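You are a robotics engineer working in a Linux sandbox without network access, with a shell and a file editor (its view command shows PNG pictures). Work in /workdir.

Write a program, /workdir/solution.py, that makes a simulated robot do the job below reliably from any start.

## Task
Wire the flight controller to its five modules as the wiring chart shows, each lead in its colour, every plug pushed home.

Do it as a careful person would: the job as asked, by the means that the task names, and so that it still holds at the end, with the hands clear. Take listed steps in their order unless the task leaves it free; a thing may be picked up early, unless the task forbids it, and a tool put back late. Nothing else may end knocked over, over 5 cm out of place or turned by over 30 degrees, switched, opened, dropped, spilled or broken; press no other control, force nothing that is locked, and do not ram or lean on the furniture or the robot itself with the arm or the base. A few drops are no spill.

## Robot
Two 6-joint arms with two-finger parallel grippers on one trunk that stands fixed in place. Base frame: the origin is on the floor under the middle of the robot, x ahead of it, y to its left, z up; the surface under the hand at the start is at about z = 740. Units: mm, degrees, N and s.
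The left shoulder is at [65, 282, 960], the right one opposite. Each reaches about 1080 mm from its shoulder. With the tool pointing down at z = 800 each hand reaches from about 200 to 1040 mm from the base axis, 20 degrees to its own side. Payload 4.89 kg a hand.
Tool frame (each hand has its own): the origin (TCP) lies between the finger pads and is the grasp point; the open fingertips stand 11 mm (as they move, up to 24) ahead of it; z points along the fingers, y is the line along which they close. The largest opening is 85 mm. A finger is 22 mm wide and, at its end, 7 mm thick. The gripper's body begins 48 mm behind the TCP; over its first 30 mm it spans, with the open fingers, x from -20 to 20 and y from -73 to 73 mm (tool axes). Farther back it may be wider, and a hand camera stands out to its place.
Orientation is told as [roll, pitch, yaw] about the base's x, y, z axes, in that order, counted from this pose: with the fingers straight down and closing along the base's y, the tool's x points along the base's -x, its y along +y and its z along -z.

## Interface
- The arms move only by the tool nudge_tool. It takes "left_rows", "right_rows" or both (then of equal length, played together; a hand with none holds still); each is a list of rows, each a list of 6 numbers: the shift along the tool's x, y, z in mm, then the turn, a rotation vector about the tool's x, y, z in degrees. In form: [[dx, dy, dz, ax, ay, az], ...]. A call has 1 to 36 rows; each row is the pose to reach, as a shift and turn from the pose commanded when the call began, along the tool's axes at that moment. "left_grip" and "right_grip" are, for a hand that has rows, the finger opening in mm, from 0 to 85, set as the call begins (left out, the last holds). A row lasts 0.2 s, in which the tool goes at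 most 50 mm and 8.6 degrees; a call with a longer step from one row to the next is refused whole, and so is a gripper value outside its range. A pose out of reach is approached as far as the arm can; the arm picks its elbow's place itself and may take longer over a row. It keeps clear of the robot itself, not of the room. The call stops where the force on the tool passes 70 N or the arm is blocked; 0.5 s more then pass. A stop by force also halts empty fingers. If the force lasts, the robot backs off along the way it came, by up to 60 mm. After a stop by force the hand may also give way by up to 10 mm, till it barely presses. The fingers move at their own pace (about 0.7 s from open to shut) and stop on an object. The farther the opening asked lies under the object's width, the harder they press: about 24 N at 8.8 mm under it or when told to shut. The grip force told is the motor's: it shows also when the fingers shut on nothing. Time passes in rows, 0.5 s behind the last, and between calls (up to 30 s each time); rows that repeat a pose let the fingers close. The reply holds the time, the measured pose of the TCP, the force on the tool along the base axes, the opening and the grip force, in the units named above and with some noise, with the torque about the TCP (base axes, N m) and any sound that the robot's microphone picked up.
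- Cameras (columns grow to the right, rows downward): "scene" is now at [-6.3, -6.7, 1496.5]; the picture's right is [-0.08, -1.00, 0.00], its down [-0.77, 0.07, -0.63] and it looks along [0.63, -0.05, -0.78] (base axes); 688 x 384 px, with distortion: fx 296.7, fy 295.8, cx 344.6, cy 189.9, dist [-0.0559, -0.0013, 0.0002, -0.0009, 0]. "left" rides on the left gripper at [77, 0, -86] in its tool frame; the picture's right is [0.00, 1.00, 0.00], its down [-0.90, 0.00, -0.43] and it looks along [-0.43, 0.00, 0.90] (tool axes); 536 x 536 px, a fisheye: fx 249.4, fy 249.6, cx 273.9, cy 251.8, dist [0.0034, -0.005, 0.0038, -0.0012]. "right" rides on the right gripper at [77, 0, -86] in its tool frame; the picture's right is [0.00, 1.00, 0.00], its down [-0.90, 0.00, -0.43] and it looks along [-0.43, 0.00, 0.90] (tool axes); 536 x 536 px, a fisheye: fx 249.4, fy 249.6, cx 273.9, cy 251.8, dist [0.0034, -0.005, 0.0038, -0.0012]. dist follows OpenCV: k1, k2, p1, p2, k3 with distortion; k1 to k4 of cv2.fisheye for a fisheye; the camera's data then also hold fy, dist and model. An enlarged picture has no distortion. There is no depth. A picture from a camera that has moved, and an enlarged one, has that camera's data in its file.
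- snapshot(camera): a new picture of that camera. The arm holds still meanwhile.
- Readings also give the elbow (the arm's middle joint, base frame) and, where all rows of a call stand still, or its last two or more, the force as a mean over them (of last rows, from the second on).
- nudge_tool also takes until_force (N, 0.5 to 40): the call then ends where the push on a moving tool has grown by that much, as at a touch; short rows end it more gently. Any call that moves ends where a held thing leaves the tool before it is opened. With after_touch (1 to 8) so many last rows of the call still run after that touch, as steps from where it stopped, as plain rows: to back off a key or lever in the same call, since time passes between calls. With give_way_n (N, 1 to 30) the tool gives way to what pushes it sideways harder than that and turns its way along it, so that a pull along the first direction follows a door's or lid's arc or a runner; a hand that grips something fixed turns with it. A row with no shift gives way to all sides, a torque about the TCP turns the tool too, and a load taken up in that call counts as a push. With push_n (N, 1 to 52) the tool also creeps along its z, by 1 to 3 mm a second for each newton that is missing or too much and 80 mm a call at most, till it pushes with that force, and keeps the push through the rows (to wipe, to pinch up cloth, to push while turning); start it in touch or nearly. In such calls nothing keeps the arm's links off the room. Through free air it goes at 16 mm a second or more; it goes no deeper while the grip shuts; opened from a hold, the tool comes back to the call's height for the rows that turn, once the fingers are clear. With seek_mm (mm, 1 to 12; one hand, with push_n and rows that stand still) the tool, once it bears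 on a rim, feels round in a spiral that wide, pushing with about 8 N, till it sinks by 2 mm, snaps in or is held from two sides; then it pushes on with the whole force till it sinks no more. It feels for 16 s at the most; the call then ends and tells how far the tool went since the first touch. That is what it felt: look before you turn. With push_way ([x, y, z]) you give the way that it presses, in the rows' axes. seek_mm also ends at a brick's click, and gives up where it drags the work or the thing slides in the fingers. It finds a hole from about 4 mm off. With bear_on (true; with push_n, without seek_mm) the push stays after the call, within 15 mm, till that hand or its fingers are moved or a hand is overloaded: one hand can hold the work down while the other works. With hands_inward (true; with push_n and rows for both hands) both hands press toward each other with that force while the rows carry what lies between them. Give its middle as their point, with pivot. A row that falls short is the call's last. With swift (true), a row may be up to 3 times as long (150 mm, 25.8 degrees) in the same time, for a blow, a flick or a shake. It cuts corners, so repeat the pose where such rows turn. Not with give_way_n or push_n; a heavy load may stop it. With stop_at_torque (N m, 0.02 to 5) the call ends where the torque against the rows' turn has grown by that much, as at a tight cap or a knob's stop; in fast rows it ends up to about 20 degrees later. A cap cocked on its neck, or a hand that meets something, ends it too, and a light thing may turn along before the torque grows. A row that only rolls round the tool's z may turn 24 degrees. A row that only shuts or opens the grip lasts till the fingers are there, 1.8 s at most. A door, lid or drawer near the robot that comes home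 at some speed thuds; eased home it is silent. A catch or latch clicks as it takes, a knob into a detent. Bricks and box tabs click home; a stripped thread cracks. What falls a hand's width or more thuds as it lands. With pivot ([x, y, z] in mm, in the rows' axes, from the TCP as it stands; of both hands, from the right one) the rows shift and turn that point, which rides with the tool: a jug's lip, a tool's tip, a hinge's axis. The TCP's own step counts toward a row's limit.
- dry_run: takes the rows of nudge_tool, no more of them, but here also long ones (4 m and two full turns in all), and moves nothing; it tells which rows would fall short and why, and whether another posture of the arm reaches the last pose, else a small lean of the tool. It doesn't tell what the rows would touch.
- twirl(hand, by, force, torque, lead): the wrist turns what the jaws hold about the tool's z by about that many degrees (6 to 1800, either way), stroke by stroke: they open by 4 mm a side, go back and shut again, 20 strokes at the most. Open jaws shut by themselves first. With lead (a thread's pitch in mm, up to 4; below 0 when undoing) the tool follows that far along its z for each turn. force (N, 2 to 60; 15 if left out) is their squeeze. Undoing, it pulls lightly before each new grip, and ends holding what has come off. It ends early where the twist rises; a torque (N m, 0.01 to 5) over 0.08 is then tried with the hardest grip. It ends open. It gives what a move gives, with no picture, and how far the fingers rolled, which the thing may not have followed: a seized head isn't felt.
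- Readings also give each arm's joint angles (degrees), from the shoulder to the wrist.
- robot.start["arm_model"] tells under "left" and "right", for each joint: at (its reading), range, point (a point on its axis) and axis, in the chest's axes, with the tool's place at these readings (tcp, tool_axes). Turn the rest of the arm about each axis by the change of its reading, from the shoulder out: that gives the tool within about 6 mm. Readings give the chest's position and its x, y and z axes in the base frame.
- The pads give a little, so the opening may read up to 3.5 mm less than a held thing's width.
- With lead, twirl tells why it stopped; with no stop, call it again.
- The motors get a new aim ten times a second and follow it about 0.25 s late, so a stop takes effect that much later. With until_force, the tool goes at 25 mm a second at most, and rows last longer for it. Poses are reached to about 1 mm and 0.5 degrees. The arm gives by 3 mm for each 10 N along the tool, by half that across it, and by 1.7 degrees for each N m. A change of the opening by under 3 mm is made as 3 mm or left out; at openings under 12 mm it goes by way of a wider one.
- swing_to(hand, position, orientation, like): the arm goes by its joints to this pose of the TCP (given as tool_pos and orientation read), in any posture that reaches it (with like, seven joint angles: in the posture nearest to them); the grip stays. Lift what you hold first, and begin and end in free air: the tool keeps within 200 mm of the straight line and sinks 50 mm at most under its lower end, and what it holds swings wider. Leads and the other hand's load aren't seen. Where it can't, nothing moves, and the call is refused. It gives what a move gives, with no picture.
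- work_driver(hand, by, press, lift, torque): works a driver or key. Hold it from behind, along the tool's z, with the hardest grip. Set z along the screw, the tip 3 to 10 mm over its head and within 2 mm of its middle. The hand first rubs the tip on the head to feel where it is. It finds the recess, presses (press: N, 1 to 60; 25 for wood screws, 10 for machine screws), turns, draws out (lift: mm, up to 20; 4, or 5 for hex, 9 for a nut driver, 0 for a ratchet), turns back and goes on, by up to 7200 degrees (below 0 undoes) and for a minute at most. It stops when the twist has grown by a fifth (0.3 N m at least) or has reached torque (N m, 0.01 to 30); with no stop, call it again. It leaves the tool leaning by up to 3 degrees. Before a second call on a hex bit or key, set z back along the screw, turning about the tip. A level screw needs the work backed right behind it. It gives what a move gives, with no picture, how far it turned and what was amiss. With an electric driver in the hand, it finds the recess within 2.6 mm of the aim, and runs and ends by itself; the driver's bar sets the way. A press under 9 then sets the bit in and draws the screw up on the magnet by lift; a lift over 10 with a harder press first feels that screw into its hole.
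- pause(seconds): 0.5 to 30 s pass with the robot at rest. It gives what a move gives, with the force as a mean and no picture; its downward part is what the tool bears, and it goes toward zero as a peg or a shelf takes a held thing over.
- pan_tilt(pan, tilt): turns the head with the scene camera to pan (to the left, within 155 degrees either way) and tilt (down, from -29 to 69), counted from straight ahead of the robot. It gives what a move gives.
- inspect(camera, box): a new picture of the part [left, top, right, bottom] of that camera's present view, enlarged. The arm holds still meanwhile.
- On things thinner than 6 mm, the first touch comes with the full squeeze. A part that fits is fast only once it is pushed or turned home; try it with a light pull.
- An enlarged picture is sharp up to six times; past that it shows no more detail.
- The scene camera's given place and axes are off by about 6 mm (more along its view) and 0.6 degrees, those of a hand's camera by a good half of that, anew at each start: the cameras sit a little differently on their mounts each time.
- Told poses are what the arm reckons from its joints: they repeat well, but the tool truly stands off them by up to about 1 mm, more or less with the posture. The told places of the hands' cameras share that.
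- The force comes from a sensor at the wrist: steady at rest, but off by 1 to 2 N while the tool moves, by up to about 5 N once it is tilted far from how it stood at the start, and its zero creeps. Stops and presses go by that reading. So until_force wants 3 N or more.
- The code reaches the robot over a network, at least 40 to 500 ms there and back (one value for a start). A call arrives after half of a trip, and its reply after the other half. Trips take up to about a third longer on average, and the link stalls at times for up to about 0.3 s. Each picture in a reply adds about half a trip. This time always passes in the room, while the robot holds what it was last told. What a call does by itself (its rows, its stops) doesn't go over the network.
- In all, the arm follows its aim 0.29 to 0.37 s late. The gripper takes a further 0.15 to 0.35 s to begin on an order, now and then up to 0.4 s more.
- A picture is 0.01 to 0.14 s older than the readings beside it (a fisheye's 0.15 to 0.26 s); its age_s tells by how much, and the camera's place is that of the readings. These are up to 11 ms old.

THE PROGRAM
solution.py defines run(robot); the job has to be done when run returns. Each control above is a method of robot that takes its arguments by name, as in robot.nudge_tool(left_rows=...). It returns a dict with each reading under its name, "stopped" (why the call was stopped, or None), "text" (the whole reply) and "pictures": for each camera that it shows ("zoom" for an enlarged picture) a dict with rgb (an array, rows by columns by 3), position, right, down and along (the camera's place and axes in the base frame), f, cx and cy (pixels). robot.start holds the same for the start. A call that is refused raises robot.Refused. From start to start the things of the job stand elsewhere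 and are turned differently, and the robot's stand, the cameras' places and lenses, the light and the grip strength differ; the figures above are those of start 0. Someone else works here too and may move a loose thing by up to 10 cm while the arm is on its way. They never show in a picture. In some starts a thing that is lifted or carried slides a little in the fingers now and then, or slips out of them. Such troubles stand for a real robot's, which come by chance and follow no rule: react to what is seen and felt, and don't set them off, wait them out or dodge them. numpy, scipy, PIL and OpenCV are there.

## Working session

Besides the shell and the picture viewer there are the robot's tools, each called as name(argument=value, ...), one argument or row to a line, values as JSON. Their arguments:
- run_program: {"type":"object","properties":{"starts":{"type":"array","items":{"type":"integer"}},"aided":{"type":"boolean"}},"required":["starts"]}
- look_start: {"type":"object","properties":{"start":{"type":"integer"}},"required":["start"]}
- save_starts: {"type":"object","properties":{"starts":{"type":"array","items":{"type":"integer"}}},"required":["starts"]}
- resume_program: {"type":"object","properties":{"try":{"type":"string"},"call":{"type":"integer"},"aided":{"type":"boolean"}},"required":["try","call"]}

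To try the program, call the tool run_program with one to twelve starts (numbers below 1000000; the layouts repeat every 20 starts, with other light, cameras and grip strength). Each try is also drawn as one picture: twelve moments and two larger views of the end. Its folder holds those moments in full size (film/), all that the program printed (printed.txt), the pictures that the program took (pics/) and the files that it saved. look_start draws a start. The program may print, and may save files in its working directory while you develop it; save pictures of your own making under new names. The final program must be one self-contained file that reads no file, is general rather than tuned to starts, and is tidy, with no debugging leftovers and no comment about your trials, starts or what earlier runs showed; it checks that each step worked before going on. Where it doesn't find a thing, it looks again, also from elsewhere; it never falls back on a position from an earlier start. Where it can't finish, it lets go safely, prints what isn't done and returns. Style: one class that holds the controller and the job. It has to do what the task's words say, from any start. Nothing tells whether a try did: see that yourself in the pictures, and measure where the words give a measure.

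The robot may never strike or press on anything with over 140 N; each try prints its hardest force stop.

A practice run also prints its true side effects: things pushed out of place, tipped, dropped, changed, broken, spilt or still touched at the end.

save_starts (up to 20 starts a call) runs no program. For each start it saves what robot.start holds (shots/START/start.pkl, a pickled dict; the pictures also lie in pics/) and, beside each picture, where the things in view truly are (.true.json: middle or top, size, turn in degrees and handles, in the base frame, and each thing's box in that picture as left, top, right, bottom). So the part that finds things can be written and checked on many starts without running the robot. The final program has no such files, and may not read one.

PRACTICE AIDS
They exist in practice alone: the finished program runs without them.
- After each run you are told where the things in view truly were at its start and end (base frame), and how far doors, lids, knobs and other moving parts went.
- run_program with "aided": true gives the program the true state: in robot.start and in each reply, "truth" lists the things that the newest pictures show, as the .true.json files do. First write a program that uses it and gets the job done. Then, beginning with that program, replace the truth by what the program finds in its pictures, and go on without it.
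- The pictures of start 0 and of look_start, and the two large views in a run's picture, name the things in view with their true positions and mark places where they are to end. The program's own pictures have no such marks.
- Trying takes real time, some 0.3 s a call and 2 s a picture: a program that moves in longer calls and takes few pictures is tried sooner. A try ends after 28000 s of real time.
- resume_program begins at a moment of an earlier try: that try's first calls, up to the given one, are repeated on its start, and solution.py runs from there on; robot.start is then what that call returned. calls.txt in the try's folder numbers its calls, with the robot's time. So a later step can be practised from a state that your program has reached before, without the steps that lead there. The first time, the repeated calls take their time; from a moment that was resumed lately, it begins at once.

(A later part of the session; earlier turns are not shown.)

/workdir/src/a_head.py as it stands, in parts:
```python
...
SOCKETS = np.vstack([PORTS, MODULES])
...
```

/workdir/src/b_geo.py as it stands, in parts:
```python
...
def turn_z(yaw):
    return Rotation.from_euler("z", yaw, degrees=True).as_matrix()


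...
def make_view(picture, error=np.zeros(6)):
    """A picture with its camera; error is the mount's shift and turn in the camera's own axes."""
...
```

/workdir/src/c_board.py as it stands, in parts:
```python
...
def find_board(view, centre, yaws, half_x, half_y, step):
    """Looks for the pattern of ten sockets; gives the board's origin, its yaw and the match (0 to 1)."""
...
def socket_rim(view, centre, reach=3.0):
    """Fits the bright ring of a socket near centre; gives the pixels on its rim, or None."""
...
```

```bash
cd /workdir && ls && for f in src/*.py; do echo "=== $f"; cat $f; done
```

```text
base.py
exp.py
exp008.py
helpers.py
kin.py
pics
runs
sheet.py
shots
solution.py
src
start0
tri.py
v
=== src/a_head.py
"""Wires the flight controller to its five modules as the chart shows.

One hand picks a lead up by a plug and lets it hang, the other hand takes the hanging plug, and each
hand then pushes its plug home, steered by its own camera.  Lengths are in mm, angles in degrees.
"""
import itertools
from types import SimpleNamespace

import cv2
import numpy as np
from scipy.optimize import least_squares, linear_sum_assignment
from scipy.spatial.transform import Rotation

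UP = np.array([0.0, 0.0, 1.0])
SIDE = {"left": 1, "right": -1}
OTHER = {"left": "right", "right": "left"}
TABLE_HEIGHT = 740.0

# The board's own frame: origin in the middle port, x to the back, y to the left, z up.
PORTS = np.array([[0.0, 72.0 - 36.0 * i, 0.0] for i in range(5)])
MODULES = np.array([[78.0, 144.0 - 72.0 * i, 0.0] for i in range(5)])
SOCKETS = np.vstack([PORTS, MODULES])
SOCKET_HEIGHT = 34.0
SOCKET_RADIUS = 8.0

=== src/b_geo.py

# ---------------------------------------------------------------- geometry and cameras

def unit(v):
    v = np.asarray(v, float)
    return v / np.maximum(np.linalg.norm(v, axis=-1, keepdims=True), 1e-9)


def dot(a, b):
    return (a * b).sum(-1)


def heading(yaw):
    return np.array([np.cos(np.radians(yaw)), np.sin(np.radians(yaw)), 0.0])


def azimuth(v):
    return float(np.degrees(np.arctan2(v[1], v[0])))


def turn_z(yaw):
    return Rotation.from_euler("z", yaw, degrees=True).as_matrix()


def tool_axes(angles):
    """The tool's axes (columns) for [roll, pitch, yaw]."""
    return Rotation.from_euler("xyz", angles, degrees=True).as_matrix() * [-1.0, 1.0, -1.0]


def tool_angles(axes):
    return Rotation.from_matrix(axes * [-1.0, 1.0, -1.0]).as_euler("xyz", degrees=True)


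def make_view(picture, error=np.zeros(6)):
    """A picture with its camera; error is the mount's shift and turn in the camera's own axes."""
    told = Rotation.from_matrix(np.c_[picture["right"], picture["down"], picture["along"]]).as_matrix()
    return SimpleNamespace(
        picture=picture, rgb=picture["rgb"], centre=np.array([picture["cx"], picture["cy"]]),
        focal=np.array([picture["f"], picture.get("fy", picture["f"])]),
        model=picture.get("model"), dist=picture.get("dist"),
        position=picture["position"] + told @ error[:3],
        axes=told @ Rotation.from_rotvec(error[3:], degrees=True).as_matrix())


def project(view, points):
    """Pixels of points; those outside the lens's field land far off the picture."""
    q = (np.asarray(points, float) - view.position) @ view.axes
    side = np.maximum(np.hypot(q[..., 0], q[..., 1]), 1e-9)
    angle = np.arctan2(side, q[..., 2])
    radius = angle if view.model == "fisheye" else np.tan(np.minimum(angle, 1.4))
    if view.model is not None:
        terms = view.dist if view.model == "fisheye" else view.dist[:2]
        radius = radius * (1 + sum(k * radius ** (2 * i + 2) for i, k in enumerate(terms)))
        radius = np.where(angle < 1.06, radius, 9.0)
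    return view.centre + view.focal * q[..., :2] * (radius / side)[..., None]


def rays(view, pixels):
    """Directions of pixels in an enlarged picture."""
    flat = (np.asarray(pixels, float) - view.centre) / view.focal
    return unit(np.concatenate([flat, np.ones_like(flat[..., :1])], -1) @ view.axes.T)


def on_level(view, pixels, height):
    way = rays(view, pixels)
    return view.position + way * ((height - view.position[2]) / way[..., 2:])


def in_picture(view, pixels, margin=2):
    size = np.array(view.rgb.shape[1::-1])
    return ((pixels >= margin) & (pixels <= size - 1 - margin)).all(-1)


def sample(image, pixels):
    """The image's values at pixels of any shape."""
    flat = np.asarray(pixels, np.float32).reshape(-1, 2)
    padded = np.resize(flat, (-(-len(flat) // 512), 512, 2))
    values = cv2.remap(image, padded, None, cv2.INTER_LINEAR, borderMode=cv2.BORDER_REPLICATE)
    return values.reshape(-1, *image.shape[2:])[:len(flat)].reshape(np.shape(pixels)[:-1] + image.shape[2:])


def plan_grid(centre, yaw, half_x, half_y, step):
    """Points of a level patch, laid out as the robot sees it: rows from the back, columns from the left."""
    x, y = np.meshgrid(np.arange(half_x, -half_x - 1e-6, -step), np.arange(half_y, -half_y - 1e-6, -step),
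                       indexing="ij")
    return centre + x[..., None] * heading(yaw) + y[..., None] * heading(yaw + 90)


def rectify(view, points):
    """What the picture shows at a grid of points, and where it shows anything."""
    pixels = project(view, points)
    image = view.rgb.astype(np.float32)
    middle = tuple(n // 2 for n in pixels.shape[:2])
    spacing = np.linalg.norm(pixels[middle] - pixels[middle[0] - 1, middle[1] - 1]) / np.sqrt(2)
    if 1.3 < spacing < 30:
        image = cv2.GaussianBlur(image, (0, 0), 0.4 * spacing)
    return sample(image, pixels), in_picture(view, pixels)

=== src/c_board.py

# ---------------------------------------------------------------- the board

def find_board(view, centre, yaws, half_x, half_y, step):
    """Looks for the pattern of ten sockets; gives the board's origin, its yaw and the match (0 to 1)."""
    grid = plan_grid(centre, 0, half_x + 150, half_y + 190, step)
    image, seen = rectify(view, grid)
    n = int(11.5 / step)
    r = np.hypot(*np.mgrid[-n:n + 1, -n:n + 1]) * step
    ring = cv2.GaussianBlur(((r > 3.2) & (r < SOCKET_RADIUS)).astype(np.float32), (0, 0), 0.7)
    grey = np.log(image[..., 0] + 20)
    match = cv2.matchTemplate(cv2.copyMakeBorder(grey, n, n, n, n, cv2.BORDER_REPLICATE), ring,
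                              cv2.TM_CCOEFF_NORMED)
    match = cv2.dilate(np.maximum(match, 0) * seen, np.ones((3, 3))).astype(np.float32)
    match = cv2.GaussianBlur(match, (0, 0), 0.8)
    best = (None, 0.0, 0.0)
    for yaw in yaws:
        total = np.zeros_like(match)
        for x, y, _ in SOCKETS @ turn_z(yaw).T / step:
            total += cv2.warpAffine(match, np.float32([[1, 0, y], [0, 1, x]]), match.shape[::-1])
        peak = np.unravel_index(total.argmax(), total.shape)
        if total[peak] / len(SOCKETS) > best[2]:
            best = (grid[peak], float(yaw), float(total[peak]) / len(SOCKETS))
    return best


def socket_rim(view, centre, reach=3.0):
    """Fits the bright ring of a socket near centre; gives the pixels on its rim, or None."""
    grey = cv2.GaussianBlur(view.rgb[..., 0].astype(np.float32), (0, 0), 0.7)
    angles = np.linspace(0, 2 * np.pi, 48, endpoint=False)
    spokes = np.c_[np.cos(angles), np.sin(angles), 0 * angles]
    steps = np.linspace(-reach, reach, 25)
    shifts = np.array([[x, y, 0.0] for x in steps for y in steps])
    inner, outer = (sample(grey, project(view, centre + shifts[:, None] + (SOCKET_RADIUS + d) * spokes))
                    for d in (-0.7, 0.7))
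    centre = centre + shifts[np.clip(np.log((inner + 20) / (outer + 20)), -0.3, 0.6).mean(1).argmax()]
    radius = SOCKET_RADIUS
    for width in (1.2, 0.8):
        radii = radius + np.linspace(-width, width, 33)
        pixels = project(view, centre + radii[:, None, None] * spokes)
        profile = sample(grey, pixels)
        fall = np.maximum(profile[:-1] - profile[1:], 0) ** 2 + 1e-9
        found = (fall * (radii[:-1, None] + radii[1:, None]) / 2).sum(0) / fall.sum(0)
        good = in_picture(view, pixels).all(0) & (profile[0] + 20 > 1.15 * (profile[-1] + 20))
        terms = np.c_[spokes[:, :2], np.ones(len(spokes))]
        for limit in (0.6, 0.35, 0.25):
            if good.sum() < 28:
                return None
            fit = np.linalg.lstsq(terms[good], found[good], rcond=None)[0]
            good &= np.abs(terms @ fit - found) < limit
        rim = centre + found[good, None] * spokes[good]
        centre, radius = centre + [fit[0], fit[1], 0], fit[2]
    if good.sum() < 28 or abs(radius - SOCKET_RADIUS) > 0.9:
        return None
    return SimpleNamespace(centre=centre, radius=radius, pixels=project(view, rim))
```

```bash
cd /workdir && cat base.py kin.py helpers.py; echo ======; cat exp008.py; echo =====; cat exp.py; cat sheet.py
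```

```text
import numpy as np, pickle, cv2, time
from scipy.spatial.transform import Rotation as Rot
R0=np.diag([-1.,1,-1])
def rot(o): return Rot.from_euler('xyz',o,degrees=True).as_matrix()@R0
def Rz(a): return Rot.from_euler('z',a,degrees=True).as_matrix()
def Ry(a): return Rot.from_euler('y',a,degrees=True).as_matrix()
def Rx(a): return Rot.from_euler('x',a,degrees=True).as_matrix()
def unit(v): v=np.array(v,float); return v/np.linalg.norm(v,axis=-1,keepdims=True)
def frame(z,x):
    z=unit(z); x=unit(np.array(x,float)-z*np.dot(x,z)); return np.c_[x,np.cross(z,x),z]
class X:
    def __init__(s,robot):
        s.robot=robot; s.r=robot.start; s.out={}
        s.cmd={h:s.pose(h) for h in ('left','right')}
    def pose(s,h): return np.array(s.r[h+'_tool_pos']),rot(s.r[h+'_orientation'])
    def show(s,h,tag=''):
        r=s.r
        print(tag,'t',r['t'],h,r[h+'_tool_pos'],r[h+'_orientation'],'F',r[h+'_wrist_force'],'T',r[h+'_wrist_torque'],'gap',r[h+'_finger_gap'],r[h+'_grasp_force'],'q',r[h+'_joint angles'],'stop',r['stopped'],
          [l for l in r['text'].split('\n') if not l.startswith(('t:','left_','right_','chest','head pan','left joints','right joints'))])
    def move(s,h,p=None,R=None,grip=None,step=40,astep=7,hold=0,tag='',**k):
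        p0,Ra=s.cmd[h]
        if p is None: p=p0
        if R is None: R=Ra
        d=Ra.T@(np.array(p)-p0); w=Rot.from_matrix(Ra.T@R).as_rotvec(degrees=True)
        n=min(36-hold,int(max(np.linalg.norm(d)/step,np.linalg.norm(w)/astep))+1)
        rows=[[float(v) for v in np.r_[d,w]*min(1,(i+1)/n)] for i in range(n+hold)]
        kw={h+'_rows':rows}
        if grip is not None: kw[h+'_grip']=grip
        s.r=s.robot.nudge_tool(**kw,**k); s.show(h,tag)
        s.cmd[h]=(np.array(p,float),R) if not s.r['stopped'] and not k else s.pose(h)
    def snap(s,name,c):
        r=s.robot.snapshot(camera=c); p=r['pictures'][c]; p['truth']=r.get('truth'); s.keep(name,c,p); return p
    def zoom(s,name,c,box):
        r=s.robot.inspect(camera=c,box=[int(b) for b in box]); p=r['pictures']['zoom']; p['truth']=r.get('truth'); s.keep(name,c,p); return p
    def keep(s,name,c,p):
        p=dict(p); p['cam']=c; p['tool']={h:s.pose(h) for h in ('left','right')}
        s.out[name]=p; pickle.dump(s.out,open('out.pkl','wb'))
    def px(s,c,P):
        st=s.robot.start['pictures'][c] if c in s.robot.start.get('pictures',{}) else None
        if c=='scene':
            q=np.array([st['right'],st['down'],st['along']])@(np.array(P)-st['position']); return np.array([345+297*q[0]/q[2],190+296*q[1]/q[2]]) 
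        p,R=s.pose(c); q=R.T@(np.array(P)-p)-[77,0,-86]
        q=np.array([[0,1,0],[-.903,0,-.43],[-.43,0,.903]])@q
        th=np.arctan2(np.hypot(q[0],q[1]),q[2]); return np.array([274,252])+249.4*th*unit(q[:2])
    def zoomat(s,name,c,P,half):
        u=s.px(c,P); hx=half*(688/384 if c=='scene' else 1); u=np.clip(u,[hx,half],[688-hx,384-half] if c=='scene' else [536-hx,536-half]); return s.zoom(name,c,[u[0]-hx,u[1]-half,u[0]+hx,u[1]+half])
def look(cam,target,up):
    a=unit(np.array(target,float)-cam); d=-unit(np.array(up,float)-a*np.dot(up,a)); r=np.cross(d,a)
    C=np.c_[r,d,a]; Ct=np.array([[0,1,0],[-.903,0,-.43],[-.43,0,.903]]).T
    R=Rot.from_matrix(C@Ct.T).as_matrix(); return np.array(cam)-R@[77,0,-86],R
Z=np.array([0,0,1.])
def grasp_pose(c,a,th,back=0.,table=739.,clear=1.):
    # c: middle of the plug, a: towards the pin; returns tcp, R, tip in the tool frame, axis in the tool frame
    s,k=np.sin(np.radians(th)),np.cos(np.radians(th))
    R=frame(-k*Z+s*a,k*a+s*Z)
    corner=np.array(c,float)+a*back; corner[2]=table+clear
    p=corner-R@[-11*np.sign(th),0,24]
    return p,R,R.T@(np.array(c)+23*a-p),R.T@a
def ins_R(h,th):
    s,k=np.sin(np.radians(th)),np.cos(np.radians(th)); h=unit(h)
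    return frame(-s*Z+k*h,-k*Z-s*h)

def plugs(x,name):
    t=x.robot.snapshot(camera='scene').get('truth') or []
    print('   ',[(i['centre'],i['yaw'],i['tilt']) for i in t if name+' plug' in i['name']])
UP=np.array([0,0,1.])
def pose_of(yaw,pitch,roll=0.):
    a=np.stack(np.broadcast_arrays(roll,pitch,yaw),-1)
    return Rot.from_euler('xyz',a,degrees=True).as_matrix()@R0
class Arm:
    def __init__(s,model,chest,side):
        pt=np.array(model['point']); ax=np.array(model['axis']); n=unit(ax[1]); s.side=side
        flat=lambda v:np.linalg.norm(v-n*(v@n))
        s.base=pt[0]+chest; s.upper=flat(pt[3]-pt[1]); s.fore=flat(pt[4]-pt[3]); s.wrist=flat(pt[6]-pt[4]-unit(ax[6])*((pt[6]-pt[4])@unit(ax[6])))
        s.offset=(pt[5]-pt[0])@n; s.hand=abs((np.array(model['tcp'])-pt[5])@unit(ax[6]))
        s.range=np.array(model['range'])[[0,1,3,4,5,6]]
    def solve(s,p,R):
        z=R[...,2]; W=p-s.hand*z; w=W-s.base
        rho=np.hypot(w[...,0],w[...,1]); az=np.arctan2(w[...,1],w[...,0])-np.arcsin(np.clip(s.offset/rho,-1,1))
        e=np.stack([np.cos(az),np.sin(az),0*az],-1); n=np.cross(UP,e)
        m=unit(np.cross(z,n)); v=w-s.wrist*m
        r,h=(v*e).sum(-1),v[...,2]; d=np.hypot(r,h)
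        el=np.arccos(np.clip((d*d-s.upper**2-s.fore**2)/(2*s.upper*s.fore),-1,1))
        sh=np.arctan2(r,h)-np.arctan2(s.fore*np.sin(el),s.upper+s.fore*np.cos(el))
        w1=sh+el-np.arctan2(-m[...,2],(m*e).sum(-1))
        w2=np.arccos(-s.side*(z*n).sum(-1))
        w3=s.side*np.arctan2((np.cross(m,-R[...,0])*-z).sum(-1),(m*-R[...,0]).sum(-1))
        return np.degrees(np.stack([-s.side*az,sh,el,w1,w2,w3],-1))
def truth(x,name):
    t=x.robot.snapshot(camera='scene').get('truth') or []
    return [i for i in t if name+' plug' in i['name']]
def glide(x,goals,speed=180,turn=30,grip=None,hold=0,tag=''):
    rows={};n=1
    for h,(p,e) in goals.items():
        p0,R=x.pose(h); e0=np.array(x.r[h+'_orientation'])[::-1]
        n=max(n,np.linalg.norm(p-p0)/speed*5*1.5,np.abs(np.array(e)-e0).sum()/turn*5*1.1)
    n=int(np.ceil(n)); s=np.arange(1,n+1)/n; s=3*s**2-2*s**3
    path={}
    for h,(p,e) in goals.items():
        p0,R=x.pose(h); e0=np.array(x.r[h+'_orientation'])[::-1]
        E=e0+s[:,None]*(np.array(e)-e0); path[h]=(p0+s[:,None]*(p-p0),pose_of(*E.T))
    for i in range(0,n,34):
        kw={}
        for h,(P,Rs) in path.items():
            p0,R=x.pose(h)
            rr=np.c_[(P[i:i+34]-p0)@R,Rot.from_matrix(R.T@Rs[i:i+34]).as_rotvec(degrees=True)].tolist()
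            kw[h+'_rows']=rr+[rr[-1]]*hold
            if grip is not None: kw[h+'_grip']=grip
        x.r=x.robot.nudge_tool(**kw)
        for h in goals: x.show(h,tag); x.cmd[h]=x.pose(h)
======
def truth(x,name):
    t=x.robot.snapshot(camera='scene').get('truth') or []
    return [i for i in t if name+' plug' in i['name']]
def glide(x,goals,speed=180,turn=30,grip=None,hold=0,tag=''):
    rows={};n=1
    for h,(p,e) in goals.items():
        p0,R=x.pose(h); e0=np.array(x.r[h+'_orientation'])[::-1]
        n=max(n,np.linalg.norm(p-p0)/speed*5*1.5,np.abs(np.array(e)-e0).sum()/turn*5*1.1)
    n=int(np.ceil(n)); s=np.arange(1,n+1)/n; s=3*s**2-2*s**3
    path={}
    for h,(p,e) in goals.items():
        p0,R=x.pose(h); e0=np.array(x.r[h+'_orientation'])[::-1]
        E=e0+s[:,None]*(np.array(e)-e0); path[h]=(p0+s[:,None]*(p-p0),pose_of(*E.T))
    for i in range(0,n,34):
        kw={}
        for h,(P,Rs) in path.items():
            p0,R=x.pose(h)
            rr=np.c_[(P[i:i+34]-p0)@R,Rot.from_matrix(R.T@Rs[i:i+34]).as_rotvec(degrees=True)].tolist()
            kw[h+'_rows']=rr+[rr[-1]]*hold
            if grip is not None: kw[h+'_grip']=grip
        x.r=x.robot.nudge_tool(**kw)
        for h in goals: x.show(h,tag); x.cmd[h]=x.pose(h)
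def insert(x,h,S,tip,e,name):
    R=pose_of(*e)
    glide(x,{h:(S+4*Z-R@tip,e)},speed=60,hold=1)
    glide(x,{h:(S+2*Z-R@tip,e)},speed=60,hold=1)
    x.zoomat(name,h,S+10*Z,70)
    x.r=x.robot.nudge_tool(**{h+'_rows':[[0]*6]*3},push_n=22,push_way=[float(v) for v in R.T@-Z],seek_mm=4); x.show(h,'SEEK')
    print('   tip z',(x.pose(h)[0]+x.pose(h)[1]@tip-S).round(1))
    x.cmd[h]=x.pose(h); x.move(h,grip=22,hold=2)
    glide(x,{h:(x.pose(h)[0]-R[:,2]*70,e)},speed=80)
def run(robot):
    x=X(robot)
    B=lambda u,v:np.array([596,-50.5,773.])+Rz(-0.3)@[v,-u,0]
    jobs=[('red','right',(-72,0),(0,78),'right'),('blue','right',(36,0),(-72,78),'left'),('white','left',(72,0),(72,78),'right'),('yellow','left',(-36,0),(-144,78),'left'),('green','left',(0,0),(144,78),'right')]
    park={'left':(np.array([520,330,1000.]),[0,0,0]),'right':(np.array([520,-380,1000.]),[0,0,0])}
    for name,P,port,mod,mh in jobs:
        Q='left' if P=='right' else 'right'; sg={'left':1,'right':-1}
        T=sorted(truth(x,name),key=lambda t:abs(t['centre'][0]-620)); c=np.array(T[0]['centre']); c2=np.array(T[1]['centre'])
        a=Rz(T[0]['yaw'])@[0,-sg[P],0]; th=55
        p,R,tip,ax=grasp_pose(c,a,th,back=-5); e=[T[0]['yaw']+90*sg[P],th,0]
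        glide(x,{P:(p+70*Z,e)},grip=28)
        glide(x,{P:(p+1*Z,e)},speed=80,hold=1)
        tip=x.pose(P)[1].T@(c+23*a-x.pose(P)[0]); tip[1]=0
        x.move(P,grip=0,hold=3)
        glide(x,{P:(np.r_[(p+c2-c)[:2],1170],e)},speed=120)
        sock={h:(B(*mod),[-90*sg[h],-35,0]) if h==mh else (B(*port),[0,-35,0]) for h in (P,Q)}
        eq=sock[Q][1]; Rq=pose_of(*eq); spot=np.array([450,-50,830.])
        glide(x,{P:(np.array([450,-50-sg[P]*15,1190.]),[90*sg[P],th,0]),Q:(spot-Rq[:,2]*130+20*Z,eq)},speed=100)
        for k in range(4):
            T=sorted(truth(x,name),key=lambda t:t['centre'][2]); print('   ',T[0]['centre'],T[0]['tilt'],T[-1]['centre']); x.r=robot.pause(seconds=2.1)
        c=np.array(T[0]['centre']); tq=np.array([-2.,0,13])+Rq.T@-Z*26
        pq=c-23*Z-Rq@tq
        glide(x,{Q:(pq-Rq[:,2]*60,eq)},grip=50); glide(x,{Q:(pq,eq)},speed=80,hold=1)
        x.move(Q,grip=0,hold=4)
        c=np.array(sorted(truth(x,name),key=lambda t:t['centre'][2])[0]['centre']); tq=x.pose(Q)[1].T@(c-23*Z-x.pose(Q)[0]); tq[1]=0
        x.zoomat(name+'q',Q,c,70)
        S=sock[Q][0]; away=np.array([0,sg[P]*60,0])
        glide(x,{Q:(S+90*Z-Rq@tq,eq),P:(S+away+370*Z,[90*sg[P],th,0])},speed=120)
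        glide(x,{Q:(S+30*Z-Rq@tq,eq),P:(S+away+290*Z,[90*sg[P],th,0])},speed=120)
        insert(x,Q,S,tq,eq,name+'1')
        glide(x,{Q:park[Q]})
        S,ep=sock[P]; Rp=pose_of(*ep)
        glide(x,{P:(S+170*Z-Rp@tip,ep)})
        glide(x,{P:(S+30*Z-Rp@tip,ep)},speed=100)
        insert(x,P,S,tip,ep,name+'2')
        glide(x,{P:park[P]})
        x.zoomat(name+'s','scene',B(0,60),42)
=====
def box_of(x,c,P):
    u=np.array([x.px(c,p) for p in P]); size=[688,384] if c=='scene' else [536,536]
    return list(np.clip(u.min(0),0,size))+list(np.clip(u.max(0),0,size))
def run(robot):
    x=X(robot); t0=time.time()
    glide(x,{'left':(np.array([470,470,1030.]),[0,0,0]),'right':(np.array([470,-470,1030.]),[0,0,0])},speed=220,hold=1)
    x.snap('scene','scene')
    p=x.zoom('mid','scene',box_of(x,'scene',[[a,b,773] for a in (450,950) for b in (-380,380)]))
    o,yaw,sc=find_board(make_view(p),np.array([700,0,773.]),np.arange(-40,41,1.),250,300,1.5); print('board',o,yaw,sc,time.time()-t0)
    B=lambda a,b,c=0:o+turn_z(yaw)@[a,b,c]
    x.zoom('board','scene',box_of(x,'scene',[B(a,b) for a in (-50,130) for b in (-190,190)]))
    x.zoom('chart','scene',box_of(x,'scene',[B(a,b,c) for a,c in ((250,-30),(450,260)) for b in (-330,330)]))
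    for h,sg in (('left',1),('right',-1)):
        x.zoom('side'+h,'scene',box_of(x,'scene',[B(a,b*sg,-27) for a in (-250,380) for b in (30,520)]))
    for h,sg in (('left',1),('right',-1)):
        for k,(e,tg,d) in enumerate([([0,0,0],B(40,20*sg),270),([-90*sg,-35,0],B(40,40*sg),260),([80*sg,40,0],B(40,40*sg),290)]):
            R=pose_of(e[0]+yaw,e[1]); look=R@unit([-.12,0,1]); pos=tg-look*d-R@[77,0,-86]
            if k==2: glide(x,{h:(np.array([pos[0],pos[1]+100*sg,1000]),[0,0,0])},speed=220,turn=38)
            glide(x,{h:(pos,[e[0]+yaw,e[1],0])},speed=220,turn=38,hold=2)
            x.zoom(f'cal{h}{k}',h,box_of(x,h,[B(a,b) for a,b in [(-35,90),(-35,-90),(90,160),(90,-160),(40,160),(40,-160)]]))
        glide(x,{h:(np.array([470,470*sg,1030.]),[0,0,0])},speed=220,turn=38)
    x.out['o']=(o,yaw); pickle.dump(x.out,open('out.pkl','wb'))
import sys,pickle,cv2,numpy as np
def sheet(ims,path='v/a.png',cols=3,scale=1.0,labels=None):
    H=max(i.shape[0] for i in ims);W=max(i.shape[1] for i in ims)
    cols=min(cols,len(ims))
    rows=(len(ims)+cols-1)//cols; S=np.zeros((rows*H,cols*W,3),np.uint8)
    for k,i in enumerate(ims):
        if i.ndim==2: i=np.dstack([i]*3)
        i=np.ascontiguousarray(i).copy()
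        if labels: cv2.putText(i,str(labels[k]),(4,16),0,0.55,(255,0,255),1,cv2.LINE_AA)
        S[k//cols*H:k//cols*H+i.shape[0],k%cols*W:k%cols*W+i.shape[1]]=i
    if scale!=1: S=cv2.resize(S,None,fx=scale,fy=scale,interpolation=cv2.INTER_AREA)
    cv2.imwrite(path,S[...,::-1])
if __name__=='__main__':
    o=pickle.load(open(sys.argv[1]+'/out.pkl','rb'))
    ks=sys.argv[4:] or list(o)
    sheet([o[k]['rgb'] for k in ks],cols=int(sys.argv[2]),scale=float(sys.argv[3]),labels=ks)
```

```bash
cd /workdir && python3 sheet.py runs/010_start12 3 0.85 mid board chart sideleft sideright scene && cp v/a.png v/b.png && python3 sheet.py runs/010_start12 3 0.9 calleft0 calleft1 calleft2 calright0 calright1 calright2
```

```text
(no output)
```

View /workdir/v/b.png

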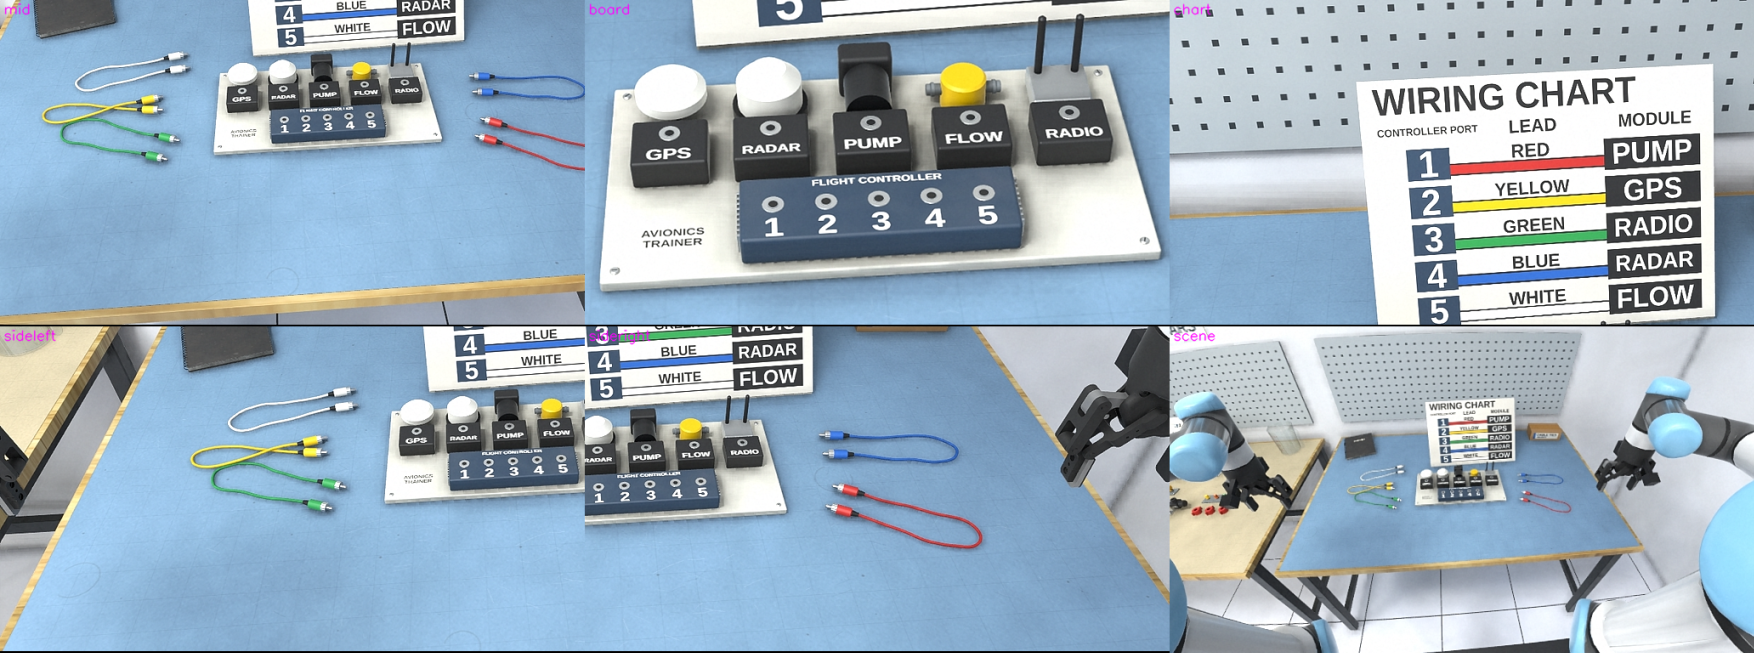

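View /workdir/v/a.png

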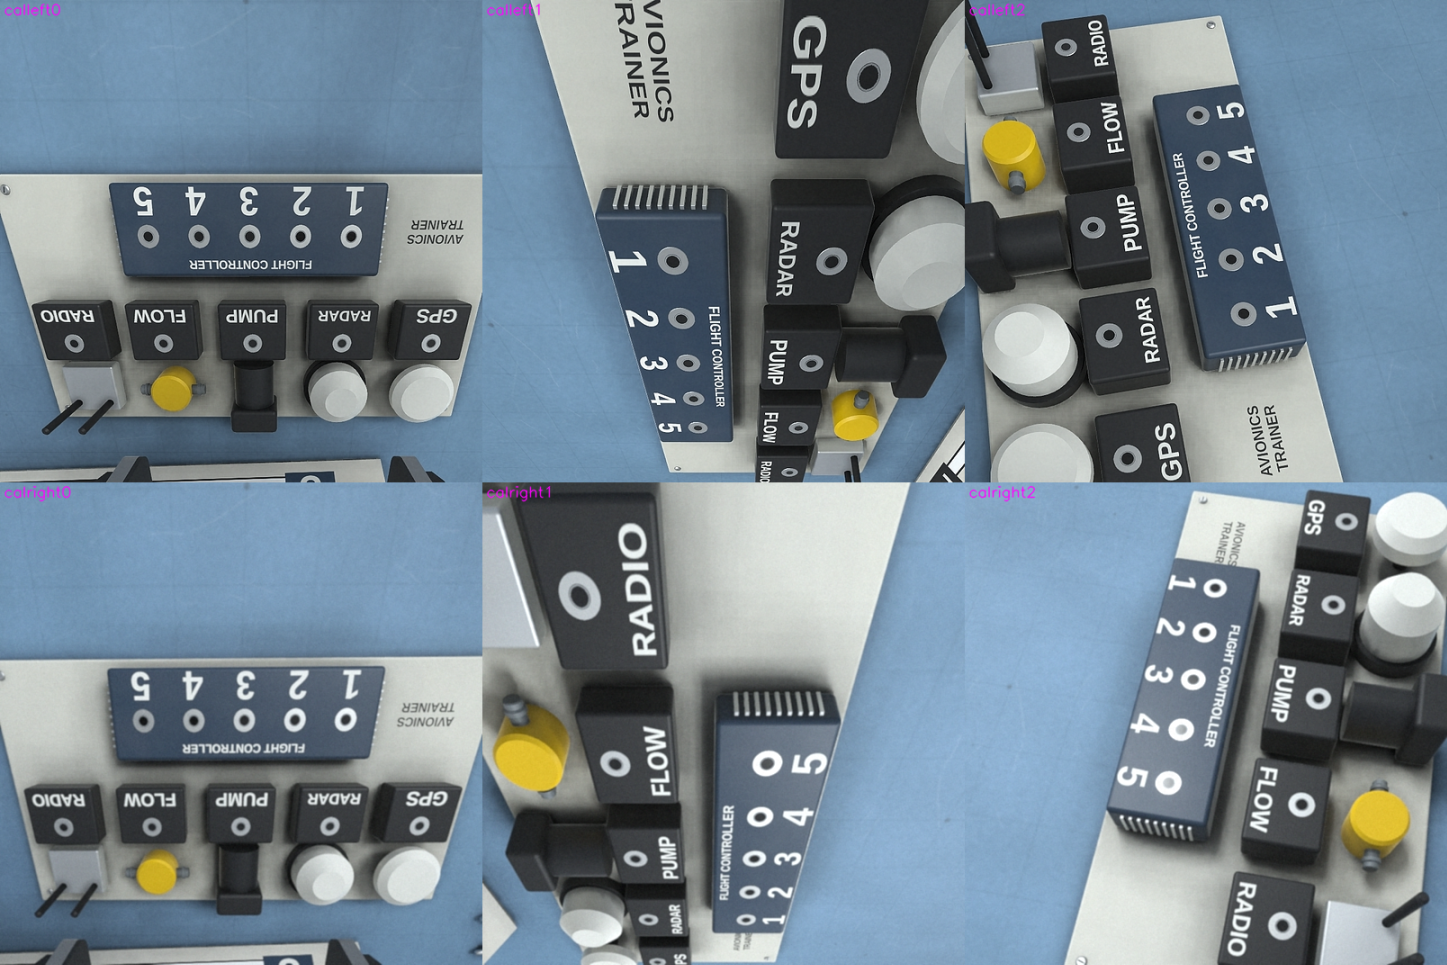

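```bash
cd /workdir && cat > dev.py <<'E'
import glob,pickle,json,sys,time
for f in sorted(glob.glob('src/[a-w]_*.py')): exec(compile(open(f).read(),f,'exec'))
from sheet import sheet
def load(r): return pickle.load(open(glob.glob('runs/'+r)[0]+'/out.pkl','rb'))
np.set_printoptions(precision=2,suppress=True,linewidth=160)
E
cat > t1.py <<'E'
exec(open('dev.py').read())
for s in (4,10,11,12,14,17):
    o=load(f'010_start{s}')
    print(s,o['o'],[ (t['name'],t.get('centre'),t.get('size'),t.get('yaw'),t.get('tilt')) for t in o['scene']['truth'] if 'plug' not in t['name'] and 'lead' not in t['name']])
    for k in ['board']+[f'cal{h}{i}' for h in ('left','right') for i in range(3)]:
        v=make_view(o[k]); t0=time.time()
        org,yaw,sc=find_board(v,o['o'][0],[o['o'][1]],10,10,1.0)
        rims=[socket_rim(v,c) for c in org+SOCKETS@turn_z(yaw).T]
        ok=[i for i,r in enumerate(rims) if r]
        print('  ',k,org,round(sc,2),len(ok),np.round([rims[i].radius for i in ok],1),round(time.time()-t0,2))
E
python3 t1.py; python3 - <<'E'
import json,glob
for s in range(20):
    t=json.load(open(glob.glob(f'/workdir/shots/{s}/pics/*scene*.true.json')[0]))
    t=t if isinstance(t,list) else t.get('things',t)
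    print(s,[(i['name'],i.get('centre'),i.get('size'),i.get('yaw')) for i in t if 'plug' not in i['name'] and 'lead' not in i['name']])
E
```

```text
4 (array([587., -44., 773.]), 0.0) []
   board [587. -45. 773.] 0.92 10 [7.5 7.5 7.5 7.5 7.5 7.5 7.6 7.6 7.6 7.6] 0.08
   calleft0 [593. -53. 773.] 0.95 10 [7.6 7.5 7.5 7.6 7.5 7.7 7.6 7.6 7.7 7.7] 0.07
   calleft1 [594. -46. 773.] 0.92 10 [7.5 7.6 7.6 7.6 7.6 7.5 7.6 7.6 7.7 7.8] 0.07
   calleft2 [598. -57. 773.] 0.91 10 [7.7 7.8 7.8 7.8 7.8 7.7 7.7 7.8 7.8 7.8] 0.07
   calright0 [599. -51. 773.] 0.93 10 [7.7 7.7 7.7 7.7 7.7 7.8 7.8 7.8 7.8 7.8] 0.07
   calright1 [597. -44. 773.] 0.85 10 [7.9 7.9 7.8 7.8 7.7 8.1 8.  7.9 7.8 7.7] 0.07
   calright2 [595. -52. 773.] 0.95 10 [7.6 7.6 7.6 7.6 7.6 7.7 7.7 7.7 7.7 7.6] 0.07
10 (array([600.5,  -3.5, 773. ]), 0.0) []
   board [600.5  -3.5 773. ] 0.93 10 [7.7 7.7 7.7 7.7 7.7 7.8 7.7 7.8 7.8 7.8] 0.07
   calleft0 [594.5  -1.5 773. ] 0.87 10 [7.7 7.6 7.7 7.7 7.7 7.7 7.7 7.8 7.8 7.9] 0.07
   calleft1 [595.5   1.5 773. ] 0.91 10 [7.8 7.8 7.8 7.9 7.9 7.7 7.7 7.8 7.8 7.9] 0.07
   calleft2 [597.5  -5.5 773. ] 0.76 10 [7.8 7.8 7.8 7.9 7.9 7.8 7.8 7.9 7.9 7.9] 0.07
   calright0 [595.5   1.5 773. ] 0.95 10 [7.6 7.6 7.6 7.6 7.6 7.7 7.7 7.7 7.7 7.8] 0.07
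   calright1 [594.5   0.5 773. ] 0.93 10 [7.8 7.7 7.7 7.6 7.6 7.8 7.8 7.7 7.7 7.6] 0.07
   calright2 [597.5   2.5 773. ] 0.95 10 [7.6 7.6 7.6 7.6 7.7 7.7 7.7 7.7 7.7 7.7] 0.07
11 (array([600.5, -98. , 773. ]), 0.0) []
   board [600.5 -98.  773. ] 0.95 10 [7.7 7.6 7.6 7.6 7.6 7.7 7.7 7.7 7.7 7.7] 0.07
   calleft0 [ 599.5 -101.   773. ] 0.95 10 [7.5 7.5 7.5 7.5 7.6 7.5 7.6 7.6 7.6 7.7] 0.06
   calleft1 [ 596.5 -106.   773. ] 0.87 10 [7.7 7.7 7.7 7.8 7.8 7.7 7.7 7.7 7.8 7.6] 0.07
   calleft2 [597.5 -98.  773. ] 0.93 10 [7.5 7.5 7.6 7.6 7.6 7.5 7.6 7.6 7.6 7.6] 0.07
   calright0 [595.5 -98.  773. ] 0.92 10 [7.6 7.6 7.6 7.5 7.6 7.7 7.7 7.7 7.7 7.7] 0.07
   calright1 [594.5 -99.  773. ] 0.93 10 [7.7 7.7 7.6 7.6 7.6 7.8 7.7 7.7 7.6 7.6] 0.07
   calright2 [597.5 -97.  773. ] 0.88 10 [7.6 7.7 7.7 7.6 7.7 7.7 7.7 7.6 7.6 7.6] 0.07
12 (array([738.5, -54.5, 773. ]), 0.0) []
   board [737.5 -55.5 773. ] 0.94 10 [7.6 7.6 7.6 7.6 7.6 7.7 7.6 7.7 7.6 7.6] 0.07
   calleft0 [747.5 -52.5 773. ] 0.95 10 [7.4 7.4 7.4 7.5 7.5 7.5 7.5 7.5 7.5 7.6] 0.07
   calleft1 [744.5 -53.5 773. ] 0.93 10 [7.6 7.6 7.6 7.6 7.6 7.6 7.6 7.6 7.7 7.7] 0.07
   calleft2 [747.5 -50.5 773. ] 0.94 10 [7.5 7.5 7.5 7.5 7.6 7.5 7.5 7.5 7.6 7.6] 0.07
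   calright0 [748.5 -50.5 773. ] 0.95 10 [7.6 7.6 7.6 7.5 7.5 7.7 7.7 7.7 7.7 7.7] 0.07
   calright1 [746.5 -46.5 773. ] 0.92 9 [7.8 7.8 7.7 7.7 7.6 7.9 7.8 7.6 7.6] 0.07
   calright2 [746.5 -52.5 773. ] 0.94 10 [7.5 7.6 7.6 7.6 7.6 7.7 7.6 7.6 7.6 7.5] 0.07
14 (array([696.5,  44.5, 773. ]), 0.0) []
   board [695.5  43.5 773. ] 0.95 10 [7.6 7.7 7.7 7.7 7.7 7.7 7.7 7.7 7.7 7.7] 0.07
   calleft0 [693.5  49.5 773. ] 0.9 10 [7.5 7.6 7.6 7.6 7.6 7.6 7.6 7.6 7.7 7.7] 0.07
   calleft1 [693.5  51.5 773. ] 0.92 10 [7.7 7.7 7.7 7.7 7.7 7.6 7.6 7.6 7.7 7.8] 0.07
   calleft2 [695.5  48.5 773. ] 0.89 10 [7.7 7.7 7.7 7.7 7.7 7.6 7.7 7.7 7.7 7.7] 0.07
   calright0 [696.5  47.5 773. ] 0.96 10 [7.6 7.6 7.6 7.6 7.6 7.7 7.7 7.7 7.7 7.8] 0.07
   calright1 [697.5  51.5 773. ] 0.94 10 [7.8 7.8 7.7 7.7 7.6 7.9 7.9 7.8 7.6 7.6] 0.07
   calright2 [694.5  48.5 773. ] 0.94 10 [7.6 7.6 7.6 7.6 7.6 7.7 7.7 7.6 7.6 7.6] 0.07
17 (array([750.5,  50.5, 773. ]), 1.0) []
   board [750.5  49.5 773. ] 0.94 10 [7.6 7.6 7.6 7.6 7.6 7.6 7.6 7.6 7.6 7.6] 0.08
   calleft0 [745.5  49.5 773. ] 0.84 10 [7.6 7.6 7.6 7.6 7.6 7.7 7.7 7.7 7.7 7.7] 0.07
   calleft1 [744.5  48.5 773. ] 0.86 10 [7.7 7.7 7.7 7.8 7.7 7.7 7.7 7.8 7.8 7.9] 0.07
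   calleft2 [744.5  48.5 773. ] 0.83 10 [7.7 7.7 7.7 7.7 7.7 7.6 7.7 7.7 7.7 7.7] 0.07
   calright0 [742.5  48.5 773. ] 0.91 10 [7.6 7.6 7.6 7.6 7.6 7.7 7.7 7.7 7.8 7.8] 0.08
   calright1 [746.5  46.5 773. ] 0.78 10 [7.7 7.6 7.6 7.5 7.5 7.8 7.8 7.7 7.6 7.5] 0.07
   calright2 [743.5  54.5 773. ] 0.92 10 [7.7 7.7 7.7 7.7 7.6 7.9 7.8 7.8 7.7 7.6] 0.07
0 []
1 []
2 [('wiring chart', [903.0, -41.0, 873.0], [420.0, 193.0, 265.0], -96.0)]
3 []
4 []
5 []
6 []
7 []
8 []
9 []
10 [('wiring chart', [973.0, 8.0, 873.0], [420.0, 193.0, 265.0], -100.0)]
11 []
12 []
13 []
14 []
15 []
16 []
17 []
18 [('wiring chart', [934.0, -200.0, 873.0], [420.0, 193.0, 265.0], -96.0)]
19 []
```

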